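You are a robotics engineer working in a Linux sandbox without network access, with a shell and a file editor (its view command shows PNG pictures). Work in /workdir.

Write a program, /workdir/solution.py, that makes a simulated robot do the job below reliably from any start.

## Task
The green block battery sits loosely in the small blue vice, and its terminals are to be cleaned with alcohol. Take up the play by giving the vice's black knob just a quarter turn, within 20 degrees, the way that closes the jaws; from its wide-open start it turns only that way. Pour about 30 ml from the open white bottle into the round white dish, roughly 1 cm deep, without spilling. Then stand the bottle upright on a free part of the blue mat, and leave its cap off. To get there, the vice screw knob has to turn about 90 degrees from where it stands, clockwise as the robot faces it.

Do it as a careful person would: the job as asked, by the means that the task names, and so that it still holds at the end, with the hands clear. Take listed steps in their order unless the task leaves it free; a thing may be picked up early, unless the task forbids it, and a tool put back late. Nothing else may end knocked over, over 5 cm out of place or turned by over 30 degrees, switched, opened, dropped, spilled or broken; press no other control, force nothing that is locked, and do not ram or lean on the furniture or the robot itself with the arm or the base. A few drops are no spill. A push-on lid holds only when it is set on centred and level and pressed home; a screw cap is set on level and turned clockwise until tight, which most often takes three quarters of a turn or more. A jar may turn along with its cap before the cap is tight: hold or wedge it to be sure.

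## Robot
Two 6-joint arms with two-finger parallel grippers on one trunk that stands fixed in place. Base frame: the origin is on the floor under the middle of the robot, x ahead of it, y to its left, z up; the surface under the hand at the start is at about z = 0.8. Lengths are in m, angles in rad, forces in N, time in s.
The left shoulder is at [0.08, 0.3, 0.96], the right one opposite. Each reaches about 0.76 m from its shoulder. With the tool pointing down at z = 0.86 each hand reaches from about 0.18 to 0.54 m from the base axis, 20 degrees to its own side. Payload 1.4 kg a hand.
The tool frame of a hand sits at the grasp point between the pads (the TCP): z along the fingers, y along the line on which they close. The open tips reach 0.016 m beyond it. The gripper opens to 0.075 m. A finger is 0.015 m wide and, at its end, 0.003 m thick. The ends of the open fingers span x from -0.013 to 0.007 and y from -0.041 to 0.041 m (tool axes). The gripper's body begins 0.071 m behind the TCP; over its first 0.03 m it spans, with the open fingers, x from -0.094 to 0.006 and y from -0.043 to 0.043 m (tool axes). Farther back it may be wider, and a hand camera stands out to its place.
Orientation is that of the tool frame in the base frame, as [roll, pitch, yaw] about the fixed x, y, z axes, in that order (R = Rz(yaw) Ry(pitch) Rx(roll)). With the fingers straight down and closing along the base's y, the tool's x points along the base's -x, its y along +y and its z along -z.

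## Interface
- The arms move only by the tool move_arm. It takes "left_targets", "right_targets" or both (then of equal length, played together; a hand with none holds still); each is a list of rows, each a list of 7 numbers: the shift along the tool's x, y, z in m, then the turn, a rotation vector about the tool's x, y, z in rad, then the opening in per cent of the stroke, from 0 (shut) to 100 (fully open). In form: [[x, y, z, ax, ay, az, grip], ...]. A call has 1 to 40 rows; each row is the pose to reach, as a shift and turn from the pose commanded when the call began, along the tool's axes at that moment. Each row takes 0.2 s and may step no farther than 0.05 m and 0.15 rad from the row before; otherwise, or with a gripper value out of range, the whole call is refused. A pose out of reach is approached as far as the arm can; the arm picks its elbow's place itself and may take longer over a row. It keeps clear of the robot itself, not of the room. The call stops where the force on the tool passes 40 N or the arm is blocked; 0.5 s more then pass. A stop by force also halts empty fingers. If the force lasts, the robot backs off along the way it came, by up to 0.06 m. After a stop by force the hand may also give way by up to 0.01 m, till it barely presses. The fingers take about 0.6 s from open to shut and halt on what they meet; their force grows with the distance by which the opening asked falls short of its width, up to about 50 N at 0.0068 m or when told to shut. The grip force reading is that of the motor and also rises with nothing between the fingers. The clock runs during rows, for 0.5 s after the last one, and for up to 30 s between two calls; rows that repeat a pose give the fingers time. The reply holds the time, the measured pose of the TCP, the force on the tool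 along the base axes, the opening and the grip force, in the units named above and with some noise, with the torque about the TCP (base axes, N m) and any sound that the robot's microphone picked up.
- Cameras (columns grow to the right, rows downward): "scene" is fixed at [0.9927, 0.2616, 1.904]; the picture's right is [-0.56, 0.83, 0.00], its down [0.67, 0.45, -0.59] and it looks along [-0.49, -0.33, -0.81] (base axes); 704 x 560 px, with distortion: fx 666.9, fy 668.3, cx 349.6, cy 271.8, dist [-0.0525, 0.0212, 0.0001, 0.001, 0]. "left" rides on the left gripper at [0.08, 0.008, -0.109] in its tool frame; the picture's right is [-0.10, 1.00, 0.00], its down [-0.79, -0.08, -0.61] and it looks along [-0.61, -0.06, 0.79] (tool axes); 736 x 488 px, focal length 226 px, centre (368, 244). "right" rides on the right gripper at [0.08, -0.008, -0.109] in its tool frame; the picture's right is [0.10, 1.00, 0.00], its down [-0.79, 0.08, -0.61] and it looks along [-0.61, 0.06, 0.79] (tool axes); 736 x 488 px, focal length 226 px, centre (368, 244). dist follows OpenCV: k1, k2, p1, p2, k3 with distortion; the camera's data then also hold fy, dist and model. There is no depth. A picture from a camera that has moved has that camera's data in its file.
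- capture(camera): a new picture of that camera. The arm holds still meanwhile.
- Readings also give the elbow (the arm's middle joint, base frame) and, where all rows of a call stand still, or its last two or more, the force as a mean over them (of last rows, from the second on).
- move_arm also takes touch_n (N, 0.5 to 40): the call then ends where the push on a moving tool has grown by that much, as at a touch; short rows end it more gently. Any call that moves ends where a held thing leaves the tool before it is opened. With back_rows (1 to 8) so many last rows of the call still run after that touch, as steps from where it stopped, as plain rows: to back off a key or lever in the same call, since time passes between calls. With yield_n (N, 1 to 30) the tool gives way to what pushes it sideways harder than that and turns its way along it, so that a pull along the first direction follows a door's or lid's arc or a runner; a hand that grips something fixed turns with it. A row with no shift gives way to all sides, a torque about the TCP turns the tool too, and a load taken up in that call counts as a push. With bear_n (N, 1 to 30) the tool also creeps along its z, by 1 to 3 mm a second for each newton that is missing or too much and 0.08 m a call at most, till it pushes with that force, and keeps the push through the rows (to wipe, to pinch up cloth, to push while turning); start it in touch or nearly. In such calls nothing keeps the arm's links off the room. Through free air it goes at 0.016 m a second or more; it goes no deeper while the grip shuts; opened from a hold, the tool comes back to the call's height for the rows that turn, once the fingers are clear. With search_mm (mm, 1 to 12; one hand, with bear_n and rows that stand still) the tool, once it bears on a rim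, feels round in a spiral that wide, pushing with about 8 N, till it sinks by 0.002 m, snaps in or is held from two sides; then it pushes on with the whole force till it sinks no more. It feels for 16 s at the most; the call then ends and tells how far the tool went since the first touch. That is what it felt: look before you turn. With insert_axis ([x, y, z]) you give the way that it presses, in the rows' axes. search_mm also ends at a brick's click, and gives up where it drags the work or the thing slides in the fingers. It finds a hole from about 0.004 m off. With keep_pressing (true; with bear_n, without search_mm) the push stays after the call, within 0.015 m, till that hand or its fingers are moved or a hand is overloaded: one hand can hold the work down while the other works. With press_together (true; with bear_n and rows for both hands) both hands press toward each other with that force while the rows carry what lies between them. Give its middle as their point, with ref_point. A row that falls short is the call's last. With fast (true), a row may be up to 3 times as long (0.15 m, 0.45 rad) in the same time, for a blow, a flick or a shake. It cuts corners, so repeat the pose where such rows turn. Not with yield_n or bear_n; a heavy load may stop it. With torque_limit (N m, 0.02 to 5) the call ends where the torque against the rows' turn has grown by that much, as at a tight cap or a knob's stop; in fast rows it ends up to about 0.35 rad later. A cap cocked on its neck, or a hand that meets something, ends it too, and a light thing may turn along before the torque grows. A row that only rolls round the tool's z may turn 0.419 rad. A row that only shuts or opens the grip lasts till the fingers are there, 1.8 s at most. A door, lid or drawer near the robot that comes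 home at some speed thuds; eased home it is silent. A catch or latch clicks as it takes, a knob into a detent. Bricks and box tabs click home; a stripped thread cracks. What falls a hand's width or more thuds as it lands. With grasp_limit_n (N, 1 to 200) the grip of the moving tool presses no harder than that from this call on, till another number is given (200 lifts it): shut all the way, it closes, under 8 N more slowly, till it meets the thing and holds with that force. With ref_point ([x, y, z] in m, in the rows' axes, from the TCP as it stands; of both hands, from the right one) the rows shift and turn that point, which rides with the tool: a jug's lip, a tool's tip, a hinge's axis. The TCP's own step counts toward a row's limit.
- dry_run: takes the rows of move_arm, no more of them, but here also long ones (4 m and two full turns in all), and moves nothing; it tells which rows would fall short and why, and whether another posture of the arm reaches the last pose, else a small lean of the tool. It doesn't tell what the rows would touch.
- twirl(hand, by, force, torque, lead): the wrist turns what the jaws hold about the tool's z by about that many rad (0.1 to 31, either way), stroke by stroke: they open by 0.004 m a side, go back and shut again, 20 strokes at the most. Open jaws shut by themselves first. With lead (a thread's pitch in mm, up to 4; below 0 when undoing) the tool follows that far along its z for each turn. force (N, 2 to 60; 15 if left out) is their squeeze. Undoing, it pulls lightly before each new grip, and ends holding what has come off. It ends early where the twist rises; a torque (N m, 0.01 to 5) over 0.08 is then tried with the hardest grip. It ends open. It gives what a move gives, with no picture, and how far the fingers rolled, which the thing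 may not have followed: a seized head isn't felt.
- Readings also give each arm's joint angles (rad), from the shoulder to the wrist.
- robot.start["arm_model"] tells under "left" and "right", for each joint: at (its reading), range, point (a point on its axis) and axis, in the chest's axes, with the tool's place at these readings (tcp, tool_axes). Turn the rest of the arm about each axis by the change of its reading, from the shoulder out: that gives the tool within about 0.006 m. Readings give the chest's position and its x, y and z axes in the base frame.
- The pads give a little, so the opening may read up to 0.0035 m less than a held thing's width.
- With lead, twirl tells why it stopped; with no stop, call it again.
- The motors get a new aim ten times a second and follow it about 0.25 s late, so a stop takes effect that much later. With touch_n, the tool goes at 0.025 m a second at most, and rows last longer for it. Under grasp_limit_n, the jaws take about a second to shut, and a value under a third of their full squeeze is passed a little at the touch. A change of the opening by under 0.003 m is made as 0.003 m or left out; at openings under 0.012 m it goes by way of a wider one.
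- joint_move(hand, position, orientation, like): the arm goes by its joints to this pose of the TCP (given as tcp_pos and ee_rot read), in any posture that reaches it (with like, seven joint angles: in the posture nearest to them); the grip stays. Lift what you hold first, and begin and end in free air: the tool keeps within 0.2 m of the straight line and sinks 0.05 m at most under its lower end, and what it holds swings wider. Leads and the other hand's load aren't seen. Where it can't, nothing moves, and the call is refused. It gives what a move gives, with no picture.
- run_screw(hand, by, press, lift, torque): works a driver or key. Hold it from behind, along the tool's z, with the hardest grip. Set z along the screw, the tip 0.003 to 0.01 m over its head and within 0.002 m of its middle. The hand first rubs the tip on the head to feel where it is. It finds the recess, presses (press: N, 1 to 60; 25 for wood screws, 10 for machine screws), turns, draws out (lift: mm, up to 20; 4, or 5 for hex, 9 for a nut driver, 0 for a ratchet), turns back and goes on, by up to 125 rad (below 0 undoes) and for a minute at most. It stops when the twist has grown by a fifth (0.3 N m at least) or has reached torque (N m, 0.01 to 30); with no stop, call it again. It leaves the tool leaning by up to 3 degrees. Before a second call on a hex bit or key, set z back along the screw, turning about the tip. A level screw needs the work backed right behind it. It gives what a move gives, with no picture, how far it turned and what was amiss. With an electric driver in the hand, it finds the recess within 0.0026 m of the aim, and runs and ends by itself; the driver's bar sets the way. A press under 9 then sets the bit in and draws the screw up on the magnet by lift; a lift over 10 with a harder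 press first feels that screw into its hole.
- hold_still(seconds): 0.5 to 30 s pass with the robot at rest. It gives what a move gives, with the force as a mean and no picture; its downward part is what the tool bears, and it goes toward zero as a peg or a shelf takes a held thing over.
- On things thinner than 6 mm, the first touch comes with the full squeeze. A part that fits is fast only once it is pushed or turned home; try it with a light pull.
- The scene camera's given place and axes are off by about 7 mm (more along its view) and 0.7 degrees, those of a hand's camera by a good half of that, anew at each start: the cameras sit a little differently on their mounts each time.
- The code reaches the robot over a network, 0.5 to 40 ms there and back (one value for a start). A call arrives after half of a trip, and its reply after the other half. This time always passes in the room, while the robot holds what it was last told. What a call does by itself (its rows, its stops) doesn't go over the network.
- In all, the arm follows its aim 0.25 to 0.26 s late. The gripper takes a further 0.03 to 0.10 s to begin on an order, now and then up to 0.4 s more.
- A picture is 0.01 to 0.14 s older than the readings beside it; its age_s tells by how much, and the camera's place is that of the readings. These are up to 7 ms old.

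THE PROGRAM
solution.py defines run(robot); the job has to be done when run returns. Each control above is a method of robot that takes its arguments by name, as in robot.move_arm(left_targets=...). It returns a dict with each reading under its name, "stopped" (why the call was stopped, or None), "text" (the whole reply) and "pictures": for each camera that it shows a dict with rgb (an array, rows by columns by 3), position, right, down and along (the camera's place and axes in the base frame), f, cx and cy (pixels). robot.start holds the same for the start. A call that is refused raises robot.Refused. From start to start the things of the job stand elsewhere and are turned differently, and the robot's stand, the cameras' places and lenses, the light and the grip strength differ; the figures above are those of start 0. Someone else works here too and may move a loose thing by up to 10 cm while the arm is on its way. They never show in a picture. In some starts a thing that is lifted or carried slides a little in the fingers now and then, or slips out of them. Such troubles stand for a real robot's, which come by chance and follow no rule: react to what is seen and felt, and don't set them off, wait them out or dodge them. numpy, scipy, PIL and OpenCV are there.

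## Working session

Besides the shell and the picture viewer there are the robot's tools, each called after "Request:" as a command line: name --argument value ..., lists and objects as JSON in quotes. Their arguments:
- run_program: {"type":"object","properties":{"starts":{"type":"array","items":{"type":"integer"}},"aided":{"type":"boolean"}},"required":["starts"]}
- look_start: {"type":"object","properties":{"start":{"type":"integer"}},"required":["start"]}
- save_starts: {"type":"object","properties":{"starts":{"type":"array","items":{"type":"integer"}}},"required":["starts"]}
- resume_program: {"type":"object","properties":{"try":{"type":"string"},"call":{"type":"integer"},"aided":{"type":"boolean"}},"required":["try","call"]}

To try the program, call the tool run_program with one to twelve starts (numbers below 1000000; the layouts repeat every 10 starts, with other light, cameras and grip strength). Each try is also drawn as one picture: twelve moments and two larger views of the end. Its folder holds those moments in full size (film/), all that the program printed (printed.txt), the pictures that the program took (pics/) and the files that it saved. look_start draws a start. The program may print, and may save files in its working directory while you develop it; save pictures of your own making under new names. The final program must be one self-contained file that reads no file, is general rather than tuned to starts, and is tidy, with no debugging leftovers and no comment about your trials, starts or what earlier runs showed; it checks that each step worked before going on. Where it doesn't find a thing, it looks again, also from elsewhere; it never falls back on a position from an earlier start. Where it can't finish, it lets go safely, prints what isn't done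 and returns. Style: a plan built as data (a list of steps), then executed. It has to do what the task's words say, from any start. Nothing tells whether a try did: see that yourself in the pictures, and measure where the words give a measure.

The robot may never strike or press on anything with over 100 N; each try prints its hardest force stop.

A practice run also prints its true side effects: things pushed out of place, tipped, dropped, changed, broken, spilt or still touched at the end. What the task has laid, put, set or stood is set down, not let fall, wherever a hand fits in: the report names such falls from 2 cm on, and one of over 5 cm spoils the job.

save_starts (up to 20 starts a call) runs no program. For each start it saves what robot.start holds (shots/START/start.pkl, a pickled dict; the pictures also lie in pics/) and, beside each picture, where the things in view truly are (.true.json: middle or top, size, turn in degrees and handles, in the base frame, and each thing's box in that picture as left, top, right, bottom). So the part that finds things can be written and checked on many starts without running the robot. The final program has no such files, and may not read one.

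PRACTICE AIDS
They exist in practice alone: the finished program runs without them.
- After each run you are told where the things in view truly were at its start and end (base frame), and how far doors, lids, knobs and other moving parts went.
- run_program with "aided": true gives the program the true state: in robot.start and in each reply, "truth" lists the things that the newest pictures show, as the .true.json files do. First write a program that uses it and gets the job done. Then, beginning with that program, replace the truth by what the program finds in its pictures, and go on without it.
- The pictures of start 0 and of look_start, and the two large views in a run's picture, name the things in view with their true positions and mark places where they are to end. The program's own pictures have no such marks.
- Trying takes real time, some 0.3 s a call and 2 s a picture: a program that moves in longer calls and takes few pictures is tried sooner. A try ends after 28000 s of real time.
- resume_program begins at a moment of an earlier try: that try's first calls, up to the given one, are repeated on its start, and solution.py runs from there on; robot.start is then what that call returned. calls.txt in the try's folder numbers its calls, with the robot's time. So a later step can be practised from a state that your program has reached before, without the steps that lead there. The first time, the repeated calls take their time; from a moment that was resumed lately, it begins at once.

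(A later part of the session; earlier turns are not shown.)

View /tmp/a.png

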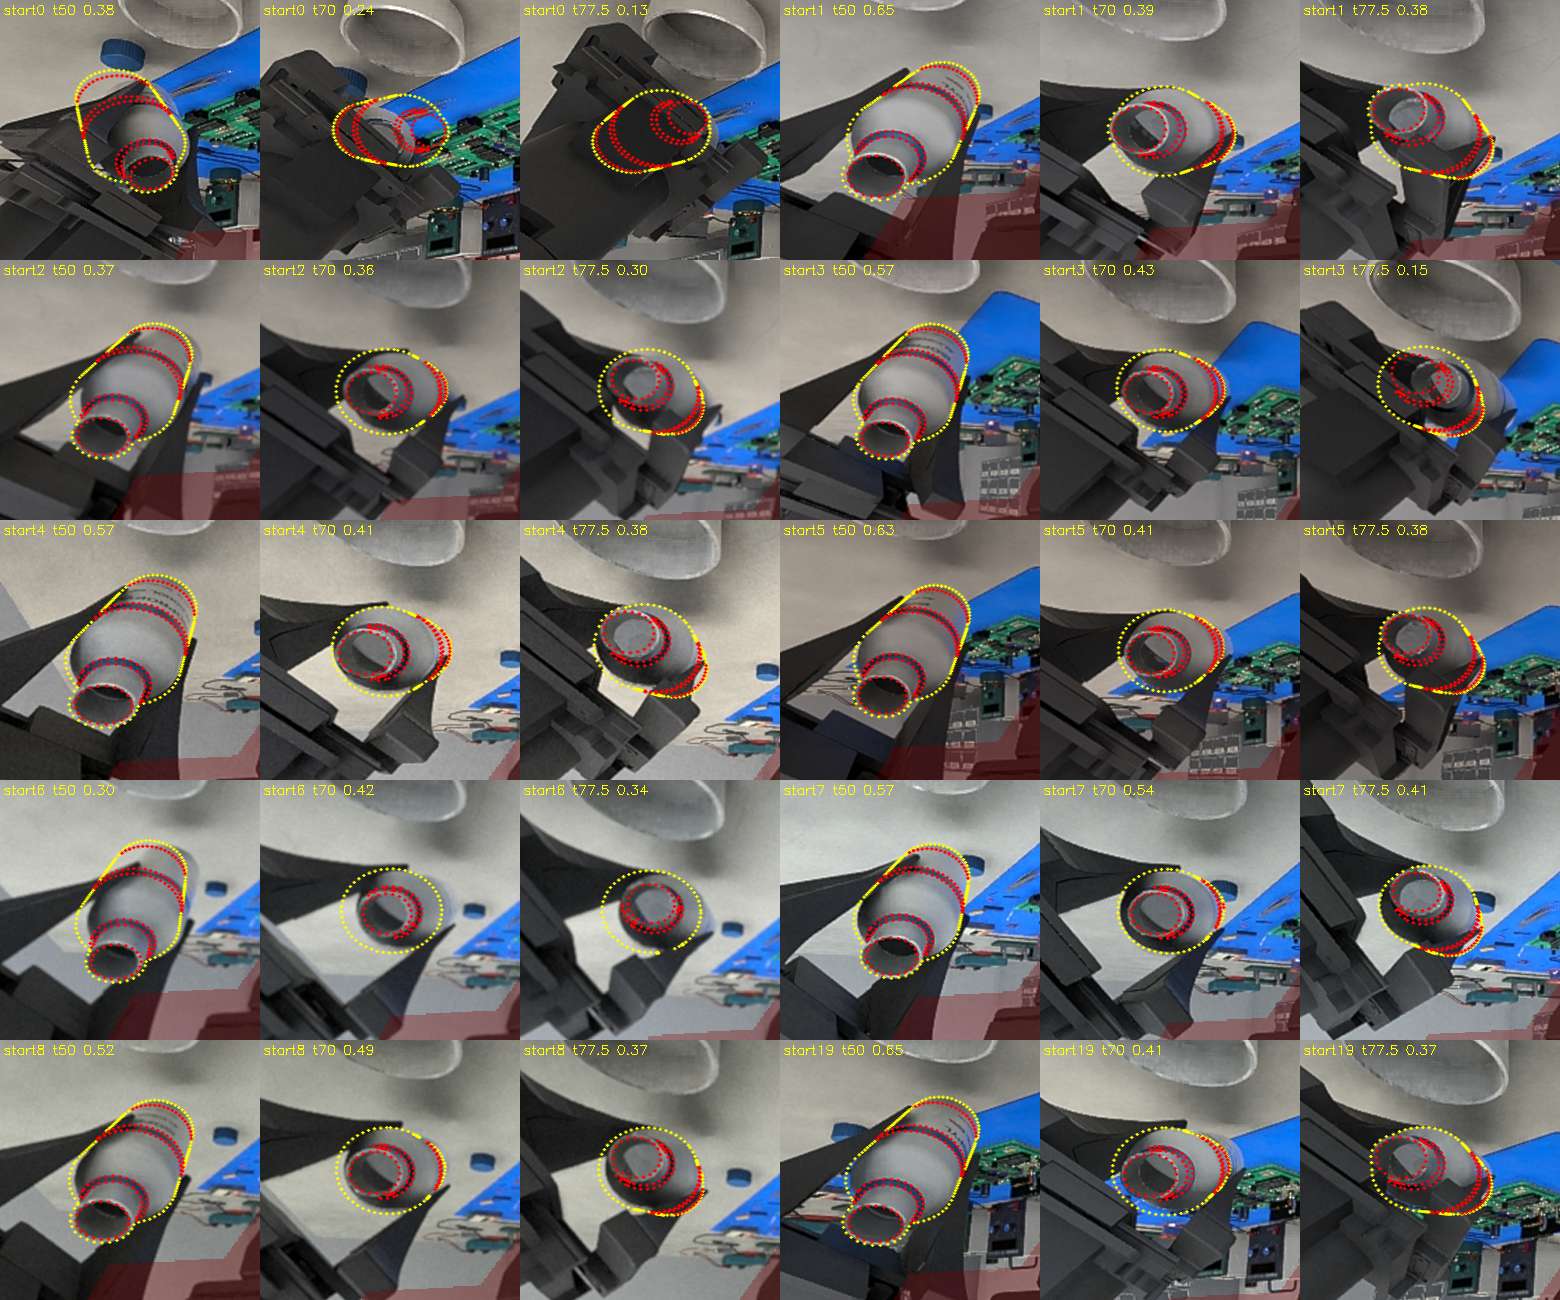

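```bash
cd /workdir; ls; ls src dev runs; cat src/a_head.py; cat src/b_arm.py
```

```text
dev
pics
runs
shots
solution.py
src
start0
dev:
aided1.py
aided2.py
base.py
crop.py
data.py
exp1.py
exp2.py
exp3.py
exp4.py
exp5.py
kin.py
lib.py
mk.sh
mock.py
opt2.py
opt_dims.py
show.py
t_hand.py
t_hold.py
t_level.py
t_mouth.py
t_scene.py
viz.py

runs:
002_start5
003_start5
004_start5
005_start9
006_start9
007_start9
008_start9
009_start2
010_start9
011_start0
011_start1
011_start2
011_start3
011_start4
012_start19
012_start5
012_start6
012_start7
012_start8

src:
a_head.py
b_arm.py
c_see.py
d_plan.py
"""Nip up the vice, pour 30 ml of alcohol into the dish and stand the bottle on the mat.

The left hand turns the knob and then watches the dish; the right hand takes the bottle.
Things are found in the scene picture and measured again from close by with the hand cameras,
by fitting their known shapes.  All poses are 4 x 4 matrices in the base frame.
"""
import itertools

import cv2
import numpy as np
from scipy.spatial import ConvexHull
from scipy.spatial.transform import Rotation

deg = np.radians
X, Y, Z = np.eye(3)

TABLE = 0.8
MAT_TOP = 0.802
STROKE = 0.075
STAND_CORNER = np.array([0.21, 0.43, 0.925])

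BOTTLE_RADIUS, BOTTLE_HEIGHT, MOUTH_RADIUS = 0.025, 0.133, 0.01
DISH_RADIUS, DISH_BORE, DISH_HEIGHT, DISH_FLOOR = 0.035, 0.032, 0.03, 0.003
KNOB_RADIUS, KNOB_HEIGHT = 0.015, 0.028

KNOB_TURN = deg(90)
POUR_ML = 30.0

GRASP_PITCH, GRASP_HEIGHT, GRASP_DEPTH = deg(25), 0.064, 0.003
KNOB_PITCH = deg(62)
TRAVEL_Z = 1.01
SAG = 0.04


class Trouble(Exception):
    """A step cannot go on."""


# ---------------------------------------------------------------- geometry

def unit(v):
    return np.asarray(v, float) / np.linalg.norm(v)


def turn(vector):
    """Rotation matrix of a rotation vector."""
    return cv2.Rodrigues(np.asarray(vector, float))[0]


def turn_vector(rotation):
    return Rotation.from_matrix(rotation).as_rotvec()


def pose(rotation, position):
    matrix = np.eye(4)
    matrix[:3, :3], matrix[:3, 3] = rotation, position
    return matrix


def apply(frame, points):
    return np.asarray(points) @ frame[:3, :3].T + frame[:3, 3]


def nudged(frame, shift, spin=(0, 0, 0)):
    """The frame shifted, and turned about its own origin, along the base axes."""
    return pose(turn(spin) @ frame[:3, :3], frame[:3, 3] + shift)


def gap(goal, frame):
    """Shift and turn that take the frame to the goal."""
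    return goal[:3, 3] - frame[:3, 3], turn_vector(goal[:3, :3] @ frame[:3, :3].T)


def between(start, goal, step, swing):
    """Evenly spaced poses after start, up to and including goal."""
    shift, spin = gap(goal, start)
    count = int(np.ceil(max(np.linalg.norm(shift) / step, np.linalg.norm(spin) / swing, 1)))
    return [nudged(start, shift * i / count, spin * i / count) for i in range(1, count + 1)]


def level(azimuth):
    return np.array([np.cos(azimuth), np.sin(azimuth), 0.0])


def azimuth_of(vector):
    return np.arctan2(vector[1], vector[0])


def pointing(heading, pitch):
    """Tool axes for fingers that point along a heading, pitched down, and close level."""
    along = np.cos(pitch) * level(heading) - np.sin(pitch) * Z
    across = level(heading + np.pi / 2)
    return np.column_stack([np.cross(across, along), across, along])


def standing(position, yaw=0.0, height=TABLE):
    """Frame of a thing that stands upright."""
    return pose(turn(Z * yaw), [position[0], position[1], height])


# ---------------------------------------------------------------- the arms

def hand_balls(opening):
    """The hand as balls (x, y, z, radius) in the tool frame."""
    half = opening / 2
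    balls = [(-0.044, 0, -0.12, 0.034), (-0.044, 0, -0.16, 0.034), (-0.095, 0, -0.167, 0.036),
             (0.015, 0, -0.118, 0.008), (0.045, 0, -0.118, 0.008), (0.087, 0, -0.118, 0.017)]
    balls += [(x, y, -0.083, 0.016) for x in (-0.005, -0.044, -0.083) for y in (-0.035, 0, 0.035)]
    for side in (-1, 1):
        balls += [(-0.003, side * (half + 0.002), 0.01, 0.007),
                  (-0.008, side * (half + 0.005), -0.018, 0.013)]
        balls += [(x, side * (half + 0.012), -0.057, 0.014) for x in (-0.003, -0.04, -0.078)]
    return np.array(balls)


def placed(frame, balls):
    return np.column_stack([apply(frame, balls[:, :3]), balls[:, 3]])


def headroom(balls):
    """Least height of the balls over the table."""
    return (balls[:, 2] - balls[:, 3]).min() - TABLE


def room(balls, posts):
    """Least distance from the balls to the robot's stand and to upright posts (x, y, radius, top)."""
    outside = np.maximum(np.column_stack([balls[:, 0], np.abs(balls[:, 1]), balls[:, 2]]) - STAND_CORNER, 0)
    least = (np.linalg.norm(outside, axis=1) - balls[:, 3]).min()
    for x, y, radius, top in posts:
        beside = np.maximum(np.hypot(balls[:, 0] - x, balls[:, 1] - y) - radius, 0)
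        above = np.maximum(balls[:, 2] - top, 0)
        least = min(least, (np.hypot(beside, above) - balls[:, 3]).min())
    return least


def apart(first, second):
    """Least distance between two sets of balls."""
    distance = np.linalg.norm(first[:, None, :3] - second[None, :, :3], axis=2)
    return (distance - first[:, None, 3] - second[None, :, 3]).min()


class Chain:
    """Forward and inverse kinematics of one arm."""

    def __init__(self, start, side):
        model = start["arm_model"][side]
        chest = pose(np.array(start["chest axes"]).T, start["chest position"])
        self.used = [i for i, axis in enumerate(model["axis"]) if np.linalg.norm(axis) > 0.5]
        self.axes = [unit(chest[:3, :3] @ model["axis"][i]) for i in self.used]
        self.points = apply(chest, np.array(model["point"])[self.used])
        self.home = np.array(model["at"])[self.used]
        self.low, self.high = np.array(model["range"])[self.used].T
        tool_axes = Rotation.from_matrix(np.array(model["tool_axes"]).T).as_matrix()
        self.tool = chest @ pose(tool_axes, model["tcp"])

    def forward(self, angles):
        """Tool pose, joint axes and joint points."""
        rotation, shift, axes, points = np.eye(3), np.zeros(3), [], []
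        for axis, point, change in zip(self.axes, self.points, angles - self.home):
            axes.append(rotation @ axis)
            points.append(rotation @ point + shift)
            rotation = rotation @ turn(axis * change)
            shift = points[-1] - rotation @ point
        return pose(rotation, shift) @ self.tool, np.array(axes), np.array(points)

    def solve(self, goal, angles=None):
        """Joint angles that reach the goal, or None."""
        angles = self.home if angles is None else angles
        for _ in range(30):
            tool, axes, points = self.forward(angles)
            shift, spin = gap(goal, tool)
            error = np.concatenate([shift, 0.2 * spin])
            if np.linalg.norm(error) < 3e-4:
                return angles
            jacobian = np.vstack([np.cross(axes, tool[:3, 3] - points).T, 0.2 * axes.T])
            step = jacobian.T @ np.linalg.solve(jacobian @ jacobian.T + 1e-4 * np.eye(6), error)
            angles = np.clip(angles + step * min(1, 0.5 / np.abs(step).max()), self.low, self.high)
        return None

    def slack(self, poses):
        """How far all joints stay from their ends over the poses, sag allowed for; -1 if out of reach."""
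        least, angles = np.inf, None
        for goal in poses + [nudged(goal, Z * SAG) for goal in poses[::-1]]:
            angles = self.solve(goal, angles)
            if angles is None:
                return -1.0
            least = min(least, (angles - self.low).min(), (self.high - angles).min())
        return least

    def balls(self, goal, opening):
        """Hand and forearm as balls in the base frame."""
        balls = placed(goal, hand_balls(opening))
        angles = self.solve(goal)
        if angles is None:
            return balls
        elbow, wrist = self.forward(angles)[2][2:4]
        forearm = [(*(wrist + (elbow - wrist) * t), 0.042) for t in np.linspace(0, 1, 6)]
        return np.vstack([balls, forearm])

    def bearing(self, point):
        return azimuth_of(point - self.points[0])


class Arm:
    """One arm.  The joints are soft, so the command is led ahead by the lag last measured."""

    def __init__(self, robot, side):
        self.robot, self.side = robot, side
        self.chain = Chain(robot.start, side)
        self.reply = robot.start
        self.command = self.goal = self.pose
        self.lead = np.zeros(3), np.zeros(3)
        self.opening = STROKE

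    @property
    def pose(self):
        rotation = Rotation.from_euler("xyz", self.reply[self.side + "_ee_rot"]).as_matrix()
        return pose(rotation, self.reply[self.side + "_tcp_pos"])

    @property
    def width(self):
        return self.reply[self.side + "_grip_width"]

    def send(self, goals, **options):
        """One call of move_arm, one row for each goal."""
        commands = [nudged(goal, *self.lead) for goal in goals]
        back = np.linalg.inv(self.command)
        rows = [[*step[:3, 3].tolist(), *turn_vector(step[:3, :3]).tolist(), 100 * self.opening / STROKE]
                for step in (back @ command for command in commands)]
        self.reply = self.robot.move_arm(**{self.side + "_targets": rows}, **options)
        self.command, self.goal = commands[-1], goals[-1]
        stopped = self.reply["stopped"]
        if stopped or "out of reach" in self.reply["text"]:
            self.command = self.goal = self.pose
            self.lead = np.zeros(3), np.zeros(3)
            raise Trouble(f"the {self.side} arm was stopped: {stopped or 'out of reach'}")

    def correct(self, gain=1.0):
        """Add what the arm fell short by to the lead."""
        shift, spin = gap(self.goal, self.pose)
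        self.lead = (np.clip(self.lead[0] + gain * shift, -0.07, 0.07),
                     np.clip(self.lead[1] + gain * spin, -0.15, 0.15))

    def follow(self, goals, step=0.025, swing=0.1, rows=6):
        """Go through the goals, correcting the lead every few rows."""
        path = []
        for goal in goals:
            path += between(path[-1] if path else self.goal, goal, step, swing)
        for first in range(0, len(path), rows):
            self.correct(0.6)
            self.ease(path[first:first + rows])

    def ease(self, goals):
        """Send the goals, with extra rows first where a new lead makes the first step long."""
        first = nudged(goals[0], *self.lead)
        spin_back = turn(-self.lead[1])
        run_in = [pose(spin_back @ c[:3, :3], c[:3, 3] - self.lead[0])
                  for c in between(self.command, first, 0.04, 0.13)[:-1]]
        self.send(run_in + list(goals))

    def settle(self, near=0.002, tries=5):
        """Creep until the arm reads where it is meant to be."""
        for _ in range(tries):
            shift, spin = gap(self.goal, self.pose)
            if np.linalg.norm(shift) < near and np.linalg.norm(spin) < 6 * near:
                break
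            self.correct()
            self.ease([self.goal])

    def move(self, goal, near=0.002, **pace):
        self.follow([goal], **pace)
        self.settle(near)

    def raised(self, goal):
        """The goal lifted to travelling height, pitched towards 45 degrees as far as reach demands."""
        above = nudged(goal, Z * max(0, TRAVEL_Z - goal[2, 3]))
        easy = pose(pointing(self.chain.bearing(above[:3, 3]), deg(45)), above[:3, 3])
        for candidate in [above] + between(above, easy, 1, 0.1):
            if self.chain.slack([candidate]) > 0.2:
                return candidate
        raise Trouble(f"the {self.side} arm cannot get there")

    def travel(self, goal, near=0.004):
        """With an empty hand: rise, cross above everything on the bench and come down on the goal."""
        start, end = self.raised(self.goal), self.raised(goal)
        self.move(start, near=0.015)
        first, last = self.chain.solve(start), self.chain.solve(end)
        count = int(np.abs(last - first).max() / 0.08) + 1
        path = [self.chain.forward(first + (last - first) * i / count)[0] for i in range(1, count)]
        path = [nudged(p, Z * max(0, TRAVEL_Z - p[2, 3])) for p in path]
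        self.follow(path + [end], step=0.035, swing=0.12, rows=12)
        self.move(goal, near)

    def grip(self, opening, rows=3, **options):
        self.opening = opening
        self.send([self.goal] * rows, **options)
```

```bash
cd /workdir; cat src/c_see.py
```

```text
# ---------------------------------------------------------------- pictures and shapes

class Picture:
    """A picture as planes of brightness, blueness and greenness, all logarithmic."""

    def __init__(self, data, tool=None):
        self.frame = pose(np.column_stack([data["right"], data["down"], data["along"]]), data["position"])
        self.tool = tool
        self.focal = np.array([data["f"], data.get("fy", data["f"])])
        self.centre = np.array([data["cx"], data["cy"]]) - 0.5
        self.dist = data.get("dist", np.zeros(5))
        smooth = cv2.GaussianBlur(data["rgb"].astype(np.float32), (0, 0), 0.6)
        red, green, blue = cv2.split(np.log(smooth + 12))
        self.planes = np.dstack([(red + green + blue) / 3, blue - red, green - (red + blue) / 2])
        self.planes -= np.median(self.planes[::4, ::4], axis=(0, 1))

    @property
    def eye(self):
        return self.frame[:3, 3]

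    def project(self, points):
        local = (points - self.eye) @ self.frame[:3, :3]
        flat = local[..., :2] / np.maximum(local[..., 2:], 0.01)
        square = np.minimum((flat ** 2).sum(-1, keepdims=True), 4)
        return self.centre + self.focal * flat * (1 + self.dist[0] * square + self.dist[1] * square ** 2)

    def sample(self, pixels):
        """The planes at pixels (rows, columns, 2); NaN outside the picture and where it is blanked."""
        return cv2.remap(self.planes, pixels.astype(np.float32), None, cv2.INTER_LINEAR,
                         borderValue=(np.nan,) * 3)

    def blank(self, points):
        """Leave out what a convex body with these corners hides."""
        mask = np.zeros(self.planes.shape[:2], np.uint8)
        cv2.fillConvexPoly(mask, cv2.convexHull(np.int32(self.project(points))), 1)
        self.planes[cv2.dilate(mask, np.ones((7, 7))) > 0] = np.nan


def box(xs, ys, zs):
    return np.array(list(itertools.product(xs, ys, zs)))


def drum(*rings, count=32):
    """Corners of a round body about z with rings (radius, height)."""
    return np.array([radius * level(angle) + Z * height for radius, height in rings
                     for angle in np.linspace(0, 2 * np.pi, count, endpoint=False)])


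class Shape:
    """A thing as convex parts (corners, colour); colours are planes less those of the table."""

    def __init__(self, parts, spacing=0.003, is_round=True):
        self.corners = [corners for corners, _ in parts]
        self.faces = [np.unique(ConvexHull(corners).equations.round(9), axis=0) for corners in self.corners]
        self.colours = np.array([colour for _, colour in parts] + [(0, 0, 0)], float)
        self.spacing, self.is_round = spacing, is_round

    def part_seen(self, eye, targets):
        """Index of the part that each ray meets first; the last index stands for none."""
        depths = []
        for faces in self.faces:
            rate = (targets - eye) @ faces[:, :3].T + 1e-12
            crossing = -(faces[:, :3] @ eye + faces[:, 3]) / rate
            enter = np.where(rate < 0, crossing, -np.inf).max(1)
            depths.append(np.where(enter < np.where(rate > 0, crossing, np.inf).min(1), enter, np.inf))
        return np.argmin(depths + [np.full(len(targets), 1e9)], axis=0)

    def outline(self, eye):
        """Points on the edges that show from the eye, their tangents, and the colour steps across them.

        The step is zero where a pale part meets the background, which may be lighter or darker.
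        """
        along = unit(self.corners[0].mean(0) - eye)
        right = unit(np.cross(along, [0.01, 0.02, 1]))
        axes = np.column_stack([right, np.cross(along, right), along])
        points, tangents, owners = [], [], []
        for index, corners in enumerate(self.corners):
            local = (corners - eye) @ axes
            order = cv2.convexHull(np.float32(100 * local[:, :2] / local[:, 2:]), returnPoints=False)[:, 0]
            loop = corners[np.append(order, order[0])]
            sides = np.diff(loop, axis=0)
            lengths = np.linalg.norm(sides, axis=1)
            starts = np.cumsum(lengths) - lengths
            marks = np.arange(self.spacing / 2, lengths.sum(), self.spacing)
            side = np.searchsorted(starts, marks) - 1
            tangents.append(sides[side] / lengths[side, None])
            points.append(loop[side] + tangents[-1] * (marks - starts[side])[:, None])
            owners.append(np.full(len(marks), index))
        points, tangents, owners = map(np.concatenate, (points, tangents, owners))
        outward = np.cross(tangents, points - eye)
        outward /= np.linalg.norm(outward, axis=1, keepdims=True)
        inner, outer = (self.part_seen(eye, points + outward * side) for side in (-0.0004, 0.0004))
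        steps = self.colours[inner] - self.colours[outer]
        shown = (inner == owners) & steps.any(1)
        steps[(outer == len(self.corners)) & (np.linalg.norm(steps, axis=1) < 0.2)] = 0
        return points[shown], tangents[shown], steps[shown]


WHITE, BLUE, BLACK, GREEN = (0.05, 0, 0), (-0.7, 0.9, 0), (-1.1, 0.1, 0), (-0.7, 0.4, 0.55)

BOTTLE = Shape([(drum((0.022, 0), (BOTTLE_RADIUS, 0.003), (BOTTLE_RADIUS, 0.02)), (-0.1, 0, 0)),
                (drum((0.0253, 0.02), (0.0253, 0.0695)), WHITE),
                (drum((0.0253, 0.0695), (0.0253, 0.078)), BLUE),
                (drum((BOTTLE_RADIUS, 0.078), (BOTTLE_RADIUS, 0.098), (0.013, 0.1155)), WHITE),
                (drum((0.014, 0.1155), (0.014, 0.1175)), BLUE),
                (drum((0.012, 0.1175), (0.012, BOTTLE_HEIGHT)), WHITE),
                (drum((MOUTH_RADIUS, BOTTLE_HEIGHT), (MOUTH_RADIUS, BOTTLE_HEIGHT + 0.0001)), (-0.6, 0, 0))])
DISH = Shape([(drum((DISH_RADIUS - 0.001, 0), (DISH_RADIUS, DISH_HEIGHT - 0.0002), count=48), WHITE),
              (drum((DISH_RADIUS, DISH_HEIGHT - 0.0002), (DISH_RADIUS, DISH_HEIGHT), count=48), (0.25, 0, 0)),
              (drum((DISH_BORE, DISH_HEIGHT), (DISH_BORE, DISH_HEIGHT + 0.0001), count=48), (0, 0, 0))])
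CAP = Shape([(drum((0.015, 0), (0.015, 0.016)), BLUE)])
VICE = Shape([(np.vstack([box((0.011, 0.131), (-0.035, 0.035), (0, 0.008)),
                          box((0.018, 0.124), (-0.042, 0.042), (0, 0.008))]), BLUE),
              (drum((0.0142, -0.009), (0.0142, 0.006))[:, [2, 1, 0]] + Z * KNOB_HEIGHT, BLACK),
              (box((0.011, 0.0245), (-0.014, 0.014), (0.008, 0.038)), BLUE),
              (box((0.058, 0.075), (-0.031, 0.031), (0.008, 0.052)), BLUE),
              (box((0.075, 0.078), (-0.031, 0.031), (0.022, 0.05)), BLACK),
              (box((0.079, 0.1), (-0.022, 0.024), (0.021, 0.047)), GREEN),
              (box((0.101, 0.105), (-0.031, 0.031), (0.022, 0.05)), BLACK),
              (box((0.105, 0.122), (-0.031, 0.031), (0.008, 0.052)), BLUE)], spacing=0.004, is_round=False)


def fingers(opening):
    """The ends of the two fingers in the tool frame."""
    end = np.vstack([box((-0.01, 0.007), (0, 0.003), (0.016,)), box((-0.027, 0.006), (0, 0.009), (-0.013,))])
    return Shape([((end + Y * (opening / 2 + 0.0005)) * [1, side, 1], BLACK) for side in (-1, 1)], spacing=0.0015)


def hand_bodies(opening):
    """Corners of convex bodies that cover the hand, in the tool frame."""
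    tip = box((-0.013, 0.007), (0, 0.004), (0.016,))
    middle = box((-0.028, 0.007), (0, 0.011), (-0.013,))
    root = box((-0.06, 0.007), (0, 0.03), (-0.06,))
    bodies = [(np.vstack(pair) + Y * opening / 2) * [1, side, 1]
              for pair in ((tip, middle), (middle, root)) for side in (-1, 1)]
    return bodies + [box((-0.094, 0.007), (-0.06, 0.06), (-0.056, -0.1))]


# ---------------------------------------------------------------- fitting shapes to pictures

def traced(picture, shape, frame):
    """The shape's outline at that pose: points in its own frame, pixels, outward normals, colour steps."""
    points, tangents, steps = shape.outline(apply(np.linalg.inv(frame), picture.eye))
    pixels = picture.project(apply(frame, points))
    ahead = picture.project(apply(frame, points + 1e-4 * tangents)) - pixels
    normals = ahead[:, ::-1] * [1, -1] / (np.linalg.norm(ahead, axis=1, keepdims=True) + 1e-9)
    return points, pixels, normals, steps


def likeness(inside, outside, steps):
    """How well the colours (point, trial, plane) on both sides match the expected steps; 1 is a good edge."""
    seen, size = inside - outside, np.linalg.norm(steps, axis=1)[:, None] + 1e-6
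    along = np.einsum("ptc,pc->pt", seen, steps) / size
    strength = np.sqrt(np.einsum("ptc,ptc->pt", seen, seen)) + 1e-6
    pale = 1 / (1 + ((inside[..., 1] ** 2 + inside[..., 2] ** 2) / 0.2) ** 2 + np.minimum(inside[..., 0] + 0.3, 0) ** 4 * 8)
    return np.where(size < 0.01, pale * np.minimum(strength / 0.12, 1 + 0.1 * strength),
                    along * np.abs(along) / strength / (0.4 * size))


def slopes_of(picture, place, spread, values, points):
    """Pixels that the points move for one spread of each parameter: (point, 2, parameter)."""
    pixels = picture.project(apply(place(values), points))
    return np.dstack([picture.project(apply(place(values + 0.01 * nudge), points)) - pixels
                      for nudge in np.diag(spread)]) / 0.01


def trust_in(steps):
    """Edges of white on the pale table count less than those with a known colour step."""
    return np.where(steps.any(1), 1.0, 0.4)


def fit(picture, shape, place, spread, start=None, reaches=(6, 4, 3, 2, 2, 2)):
    """Parameters for which the shape at place(parameters) lies on the picture's edges, and how well."""
    values = np.zeros(len(spread)) if start is None else start
    for reach in reaches:
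        points, pixels, normals, steps = traced(picture, shape, place(values))
        if len(points) < 10:
            return values, 0.0
        offsets = np.arange(-reach - 1.5, reach + 1.6, 0.5)
        profiles = picture.sample(pixels[:, None] + normals[:, None] * offsets[:, None])
        match = likeness(profiles[:, :-4], profiles[:, 4:], steps)
        trust = trust_in(steps) * ~np.isnan(match).any(1)
        match, offsets = np.nan_to_num(match), offsets[3:-3]
        before, here, after = match[:, :-2], match[:, 1:-1], match[:, 2:]
        merit = np.tanh(np.maximum(here, 0)) * ((here >= before) & (here > after))
        best = np.arange(len(points)), (merit * np.exp(-0.7 * (offsets / reach) ** 2)).argmax(1)
        bend = np.maximum(2 * here[best] - before[best] - after[best], 1e-6)
        found = offsets[best[1]] + np.clip(0.25 * (after[best] - before[best]) / bend, -0.25, 0.25)
        slopes = np.einsum("pc,pck->pk", normals, slopes_of(picture, place, spread, values, points))
        change = np.zeros(len(spread))
        for _ in range(4):
            weights = 0.5 * trust * merit[best] / (1 + ((found - slopes @ change) / (0.3 * reach)) ** 2)
            change = np.linalg.solve(slopes.T @ (weights[:, None] * slopes) + np.eye(len(spread)),
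                                     slopes.T @ (weights * found) - values / spread)
        values = values + change * spread
    agreed = merit[best] * np.exp(-0.5 * (found - slopes @ change) ** 2)
    return values, (trust * agreed).sum() / max(trust.sum(), 0.6 * trust_in(steps).sum())


def slide(picture, shape, frame, reach, stride):
    """The shift in pixels at which the shape's outline matches best, and how well."""
    _, pixels, normals, steps = traced(picture, shape, frame)
    some = slice(None, None, len(pixels) // 100 + 1)
    pixels, normals, steps = pixels[some], stride * normals[some], steps[some]
    line = np.arange(-reach, reach + 1, stride)
    shifts = np.dstack(np.meshgrid(line, line)).reshape(-1, 2)
    inside, outside = (picture.sample((pixels + side * normals)[:, None] + shifts) for side in (-1, 1))
    trust = trust_in(steps) ** 2
    scores = trust @ np.tanh(np.nan_to_num(likeness(inside, outside, steps))) / trust.sum()
    return shifts[scores.argmax()], scores.max()


def search(picture, shape, place, spread, starts, reach, stride):
    """Slide the shape about from each start, and fit it from the likeliest."""
    leads = []
    for start in starts:
        origin = place(start)[:3, 3]
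        pixel = picture.project(origin)
        if np.all(np.abs(pixel - picture.centre) < picture.centre + 20) and (origin - picture.eye) @ picture.frame[:3, 2] > 0.06:
            leads.append((*slide(picture, shape, place(start), reach, stride), start))
    results = [(np.zeros(len(spread)), 0.0)]
    for shift, _, start in sorted(leads, key=lambda lead: -lead[1])[:6]:
        points = shape.outline(apply(np.linalg.inv(place(start)), picture.eye))[0][::5]
        slopes = slopes_of(picture, place, spread, start, points).reshape(-1, len(spread))
        change = np.linalg.solve(slopes.T @ slopes + np.eye(len(spread)), slopes.T @ np.tile(shift, len(points)))
        reaches = stride * np.array([3, 2, 1.5, 1, 1, 1])
        results.append(fit(picture, shape, place, spread, start + change * spread, np.maximum(reaches, 2)))
    return max(results, key=lambda result: result[1])


def find_in_scene(picture, shape):
    """Where the thing stands on the bench by the fixed camera, and how well it matches."""
    yaws = [0] if shape.is_round else deg(np.arange(-60, 61, 15))
    starts = [np.array(start) for start in itertools.product(np.arange(0.3, 0.72, 0.06), np.arange(-0.36, 0.43, 0.06), yaws)]
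    values, quality = search(picture, shape, lambda v: standing(v, v[2]), np.array([1, 1, 1.0]), starts, 20,
                             1 if shape.is_round else 2)
    return standing(values, values[2]), quality


HAND_SPREAD = np.array([0.2, 0.2, 0.5, 0.004, *deg([3, 3, 3])])


def as_read(tool, guess):
    """Where a standing thing seems to be, for its shift and yaw and the hand's error in height and angle."""
    def place(values):
        true_tool = nudged(tool, Z * values[3], values[4:])
        return tool @ np.linalg.inv(true_tool) @ nudged(guess, [*values[:2], 0], Z * values[2])
    return place


def find_from_hand(picture, shape, guess, radius):
    """Pose of a standing thing near the guess, in the frame that the hand's readings use, and its match."""
    line = np.arange(-radius, radius + 0.001, 0.025)
    yaws = deg([-24, 0, 24]) if radius > 0.05 and not shape.is_round else [0]
    starts = [np.array([x, y, yaw, 0, 0, 0, 0]) for x in line for y in line for yaw in yaws
              if np.hypot(x, y) < radius + 0.013]
    place = as_read(picture.tool, guess)
    values, quality = search(picture, shape, place, HAND_SPREAD, starts, 30, 2)
    return nudged(guess, [*values[:2], -values[3]], Z * values[2] * (not shape.is_round)), quality, place(values), values


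def mount_error(data, tool, opening):
    """How far the hand camera sits from its given place (tool axes), from where it sees the fingers."""
    shift, quality = fit(Picture(data), fingers(opening), lambda v: tool @ pose(np.eye(3), v), np.full(3, 0.004),
                         reaches=(14, 10, 7, 5, 3, 2, 2))
    return -shift, quality


def hand_picture(data, tool, opening, mount):
    picture = Picture(data, tool)
    picture.frame[:3, 3] += tool[:3, :3] @ mount
    for body in hand_bodies(opening):
        picture.blank(apply(tool, body))
    return picture
```

```bash
cd /workdir; cat src/d_plan.py; cat dev/aided2.py; cat dev/mk.sh
```

```text
# ---------------------------------------------------------------- choosing poses

CAMERA_AT = np.array([0.08, 0.0, -0.109])
CAMERA_ALONG = np.array([-0.61, 0.0, 0.79])
CAMERA_DOWN = np.array([-0.79, 0.0, -0.61])
BOTTLE_BALLS = np.array([(0, 0, z, 0.027) for z in (0.015, 0.035, 0.06, 0.085)] + [(0, 0, 0.122, 0.016)])
USUAL_HOLD = np.linalg.inv(pose(pointing(0, GRASP_PITCH), [GRASP_DEPTH, 0, GRASP_HEIGHT]))
CARRY_HEIGHT = 0.06


def knob_pose(vice, roll, lift=0.0):
    """Tool pose on the knob, leaning about the screw; the vice frame has x along the screw."""
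    on_axis = pose(turn(X * roll), [0, 0, KNOB_HEIGHT])
    return vice @ on_axis @ pose(pointing(0, KNOB_PITCH), [-0.008, 0, 0.004 + lift])


def grasp_pose(bottle, heading, back=0.0, lift=0.0):
    place = standing(bottle[:3, 3] - back * level(heading), heading, bottle[2, 3] + lift)
    return place @ np.linalg.inv(USUAL_HOLD)


def choose_grasp(arm, bottle, posts):
    """Heading from which the arm best reaches the bottle, or None."""
    best, choice = 0.0, None
    for offset in deg(np.arange(-60, 61, 5)):
        heading = arm.chain.bearing(bottle[:3, 3]) + offset
        path = [grasp_pose(bottle, heading, *where) for where in ((0.07, 0.06), (0.07, 0), (0, 0), (0, 0.08))]
        clear = min(room(placed(p, hand_balls(STROKE)), posts) for p in path)
        merit = min(arm.chain.slack(path), 0.35) * min(clear, 0.035) / (1 + 0.3 * abs(offset))
        if clear > 0.005 and merit > best:
            best, choice = merit, heading
    return choice


class Pour:
    """The bottle's way from upright beside the dish to tipped over it."""

    def __init__(self, dish, heading, side):
        self.centre, self.heading = dish[:3, 3].copy(), heading
        self.toward = level(heading + side)

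    def bottle(self, tilt):
        tipped = turn(np.cross(Z, self.toward) * tilt)
        early = np.clip(1 - tilt / deg(45), 0, 1)
        foot_drop = BOTTLE_HEIGHT * np.cos(tilt) + (BOTTLE_RADIUS - MOUTH_RADIUS) * np.sin(tilt)
        height = max(0.068, foot_drop + 0.032 + (CARRY_HEIGHT - 0.032) * early)
        lip = self.centre - self.toward * (0.008 + 0.1 * early) + Z * height
        return pose(tipped @ turn(Z * self.heading), lip - tipped @ (self.toward * MOUTH_RADIUS + Z * BOTTLE_HEIGHT))

    def tool(self, tilt, hold):
        return self.bottle(tilt) @ np.linalg.inv(hold)


def hidden(eye, targets, balls):
    """Share of the targets that the balls hide from the eye."""
    rays, to_balls = targets - eye, balls[:, :3] - eye
    along = np.clip(rays @ to_balls.T / (rays ** 2).sum(1)[:, None], 0, 1)
    miss = np.linalg.norm(along[:, :, None] * rays[:, None] - to_balls[None], axis=2)
    return (miss < balls[:, 3]).any(1).mean()


def dish_views(arm, dish, posts):
    """Poses from which the arm's camera sees the far inner wall of the dish."""
    views = []
    middle = dish[:3, 3] + Z * 0.015
    for around, distance, aside, pitch in itertools.product(
            deg(np.arange(-90, 91, 15)), (0.15, 0.18, 0.22, 0.27), deg([-40, -20, 20, 40]), deg([40, 55])):
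        heading = arm.chain.bearing(middle) + around
        eye = middle - distance * (np.cos(deg(40)) * level(heading) - np.sin(deg(40)) * Z)
        axes = pointing(heading + aside, pitch)
        tool = pose(axes, eye - axes @ CAMERA_AT)
        wall = np.array([dish[:3, 3] + DISH_BORE * level(heading + a) + Z * z
                         for a in deg([-60, -30, 0, 30, 60]) for z in (0.005, 0.02)])
        rim = np.array([dish[:3, 3] + 0.05 * level(a) + Z * DISH_HEIGHT for a in deg(np.arange(0, 360, 45))])
        local = (rim - eye) @ axes
        depth = local @ CAMERA_ALONG
        if (np.abs(local @ CAMERA_DOWN) > 0.95 * depth).any() or (np.abs(local[:, 1]) > 1.4 * depth).any():
            continue
        if hidden(eye, rim, placed(tool, np.delete(hand_balls(0), [4, 5], 0))) or arm.chain.slack([tool]) < 0.15:
            continue
        balls = arm.chain.balls(tool, 0)
        if min(room(balls, posts), headroom(balls)) > 0.025:
            views.append((tool, eye, wall, balls, distance))
    return views


def choose_pour(carrier, watcher, dish, hold, posts):
    """A way to pour, and a pose for the other hand to watch from."""
    views = dish_views(watcher, dish, posts)
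    tilts = deg([0, 25, 50, 75, 90, 100])
    sign = 1 if carrier.side == "right" else -1
    best, choice = np.inf, None
    for offset, side in itertools.product(deg(np.arange(-20, 51, 10)), deg([40, 50, 60, 70])):
        pour = Pour(dish, carrier.chain.bearing(dish[:3, 3]) + sign * offset, sign * side)
        tools = [pour.tool(tilt, hold) for tilt in tilts]
        slack = carrier.chain.slack(tools)
        if slack < 0.15:
            continue
        bodies = [np.vstack([carrier.chain.balls(tool, 2 * BOTTLE_RADIUS), placed(tool @ hold, BOTTLE_BALLS)])
                  for tool in tools]
        swept, pouring = np.vstack(bodies), np.vstack(bodies[3:])
        low = min(room(swept, posts[1:]), headroom(swept))
        for tool, eye, wall, balls, distance in views:
            spare = apart(swept, balls)
            cost = (10 * distance + side + 3 * hidden(eye, wall, pouring + [0, 0, 0, 0.006])
                    + 3 * max(0, 0.35 - slack) + 60 * max(0, 0.05 - spare) + 100 * max(0, 0.02 - low))
            if spare > 0.025 and low > 0.005 and cost < best:
                best, choice = cost, (pour, tool)
    return choice



import pickle
np.set_printoptions(precision=4,suppress=True,linewidth=200)
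def run(robot):
    L,R=Arm(robot,'left'),Arm(robot,'right'); known={}; n=[0]
    log=open('log.txt','w')
    def say(*a): print(*a,file=log,flush=True)
    def snap(cam,tag):
        r=robot.capture(camera=cam)
        for t in r['truth']: known[t['name']]=t
        pickle.dump({'pic':r['pictures'][cam],'truth':r['truth'],'known':dict(known),'left':L.pose,'right':R.pose,'lw':L.width,'rw':R.width,'t':max(L.reply['time_s'],R.reply['time_s'])},open(f'{n[0]:03d}_{tag}_{cam}.pkl','wb')); n[0]+=1
    for t in robot.start['truth']: known[t['name']]=t
    pickle.dump(robot.start,open('start.pickle','wb'))
    C=lambda k:np.array(known[k]['centre'])
    park={'left':pose(pointing(deg(25),deg(55)),[0.3,0.42,1.06]),'right':pose(pointing(deg(-25),deg(55)),[0.3,-0.42,1.06])}
    for a in (L,R): a.travel(park[a.side],near=0.02)
    snap('scene','park')
    def vice(): return standing(C('vice screw knob'),deg(known['small vice']['yaw']+90))
    L.travel(knob_pose(vice(),0,0.09)); snap('left','vice90')
    L.opening=0.046
    for stroke in range(2):
        L.move(knob_pose(vice(),deg(-22.5),0.035)); snap('left','vice35')
        L.move(knob_pose(vice(),deg(-22.5)),step=0.01,near=0.0015); snap('left','vice0')
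        V=vice(); p0=L.pose
        L.grip(0,grasp_limit_n=20); snap('left','gripped'); p1=L.pose
        say('grip',L.width,known['vice screw knob']['now'],C('vice screw knob'),gap(p1,p0))
        L.ease(between(L.goal,knob_pose(V,deg(22.5)),0.01,0.07)); snap('left','turned')
        say('  turn',np.degrees(gap(L.pose,p1)[1]),gap(L.goal,L.pose)[0],known['vice screw knob']['now'],C('vice screw knob'),L.reply['left_ft_force'],L.reply['left_ft_torque'],L.width)
        L.grip(0.046)
        L.move(knob_pose(V,deg(22.5),0.035),near=0.006)
    L.travel(park['left'],near=0.02); snap('scene','mid')
    def posts():
        D=C('solvent dish'); V=C('small vice')
        return [(*D[:2],0.036,0.83),(V[0]-0.04,V[1],0.04,0.845),(V[0]+0.02,V[1],0.055,0.852),(*C('lid')[:2],0.016,0.816)]
    B=standing(C('alcohol bottle')); h=choose_grasp(R,B,posts())
    R.travel(pose(pointing(h,deg(52)),B[:3,3]-0.075*level(h)+Z*0.2)); snap('right','bottlefar')
    B=standing(C('alcohol bottle')); h=choose_grasp(R,B,posts())
    R.move(grasp_pose(B,h,0.07,0.06),near=0.005); snap('right','bottlehigh')
    B=standing(C('alcohol bottle'))
    R.move(grasp_pose(B,h,0.065,0.006)); snap('right','bottlenear')
    R.move(grasp_pose(B,h),step=0.012); snap('right','around')
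    R.grip(0,grasp_limit_n=30); snap('right','held'); say('held',R.width,known['alcohol bottle'])
    hold=np.linalg.inv(R.pose)@standing(C('alcohol bottle'),h)
    R.move(nudged(R.goal,Z*CARRY_HEIGHT),step=0.012,near=0.005); snap('right','lifted'); say('lifted',R.lead,known['alcohol bottle'])
    snap('scene','lifted')
    D=standing(C('solvent dish')); pour,view=choose_pour(R,L,D,hold,posts())
    R.move(pour.tool(0,hold),near=0.005,step=0.015); snap('right','wait')
    L.opening=0; L.travel(view); snap('left','empty')
    def rep(tag):
        P=R.pose@hold; b=known['alcohol bottle']
        say(tag,'pred',apply(P,[0,0,0.0665]),round(np.degrees(np.arccos(P[2,2])),1),'true',b['centre'],b['tilt'],'lag',gap(R.goal,R.pose)[0],'dish',C('solvent dish'),R.width)
    R.follow([pour.tool(deg(a),hold) for a in range(5,51,5)],rows=4); R.settle(); snap('left','t50'); snap('right','t50'); rep(50)
    R.follow([pour.tool(deg(a),hold) for a in range(55,71,5)],rows=2); R.settle(); snap('left','t70'); snap('right','t70'); rep(70)
    for a in np.arange(71.5,93,1.5):
        R.correct(0.5); R.ease([pour.tool(deg(a-0.75),hold),pour.tool(deg(a),hold)]); snap('left',f't{a}'); rep(a)
    for k in range(3):
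        R.ease([R.goal]*3); snap('left','hold')
    snap('right','hold')
    R.ease([pour.tool(deg(a),hold) for a in (86,80,74,68)]); snap('left','back'); R.ease([R.goal]*5); snap('left','back2'); rep('back')
    R.follow([pour.tool(deg(a),hold) for a in range(60,-1,-5)],rows=4); R.settle(0.005); snap('left','after'); snap('right','after'); rep('after')
    L.travel(park['left'],near=0.02); snap('scene','free')
    M=C('blue bench mat'); S=standing([M[0]-0.18+0.042,M[1]+0.32-0.07],height=MAT_TOP)
    h=R.chain.bearing(S[:3,3])-deg(10); G=standing(S[:3,3],h,MAT_TOP)@np.linalg.inv(hold)
    R.move(nudged(G,Z*CARRY_HEIGHT-0.06*level(h)),near=0.005,step=0.015); snap('right','premat')
    R.move(nudged(G,Z*0.03),near=0.003,step=0.012); snap('right','overmat'); rep('over')
    for dz in np.arange(0.025,-0.031,-0.004):
        R.ease([nudged(G,Z*dz)]); snap('right','lower'); say('  down',round(dz,3),R.pose[:3,3]-G[:3,3],R.reply['right_ft_force'],known['alcohol bottle']['centre'],known['alcohol bottle']['tilt'])
        if dz<R.pose[2,3]-G[2,3]-0.016: break
    rep('down')
    R.grip(STROKE); snap('right','open'); rep('open')
    R.goal=nudged(G,Z*0.005); R.lead=(gap(R.command,R.goal)[0]*np.array([1,1,0.5]),R.lead[1])
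    R.move(nudged(G,-0.07*level(h)+Z*0.03),near=0.01,step=0.012); snap('right','left')
    R.travel(park['right'],near=0.02); snap('scene','end')
    D=C('solvent dish'); h=L.chain.bearing(D)
    for dist,el in ((0.12,40),(0.12,55)):
        for pitch in (35,45,55,65):
            axes=pointing(h,deg(pitch)); eye=D-dist*(np.cos(deg(el))*level(h)-np.sin(deg(el))*Z)
            T=pose(axes,eye-axes@CAMERA_AT); b=L.chain.balls(T,0)
            if L.chain.slack([T])>0.1 and min(room(b,posts()+[(*S[:2,3],0.03,0.94)]),headroom(b))>0.02:
                L.travel(T); snap('left',f'close{el}'); break
    L.travel(park['left'],near=0.02)
#!/bin/bash
cd /workdir; cat "$@" > solution.py
```

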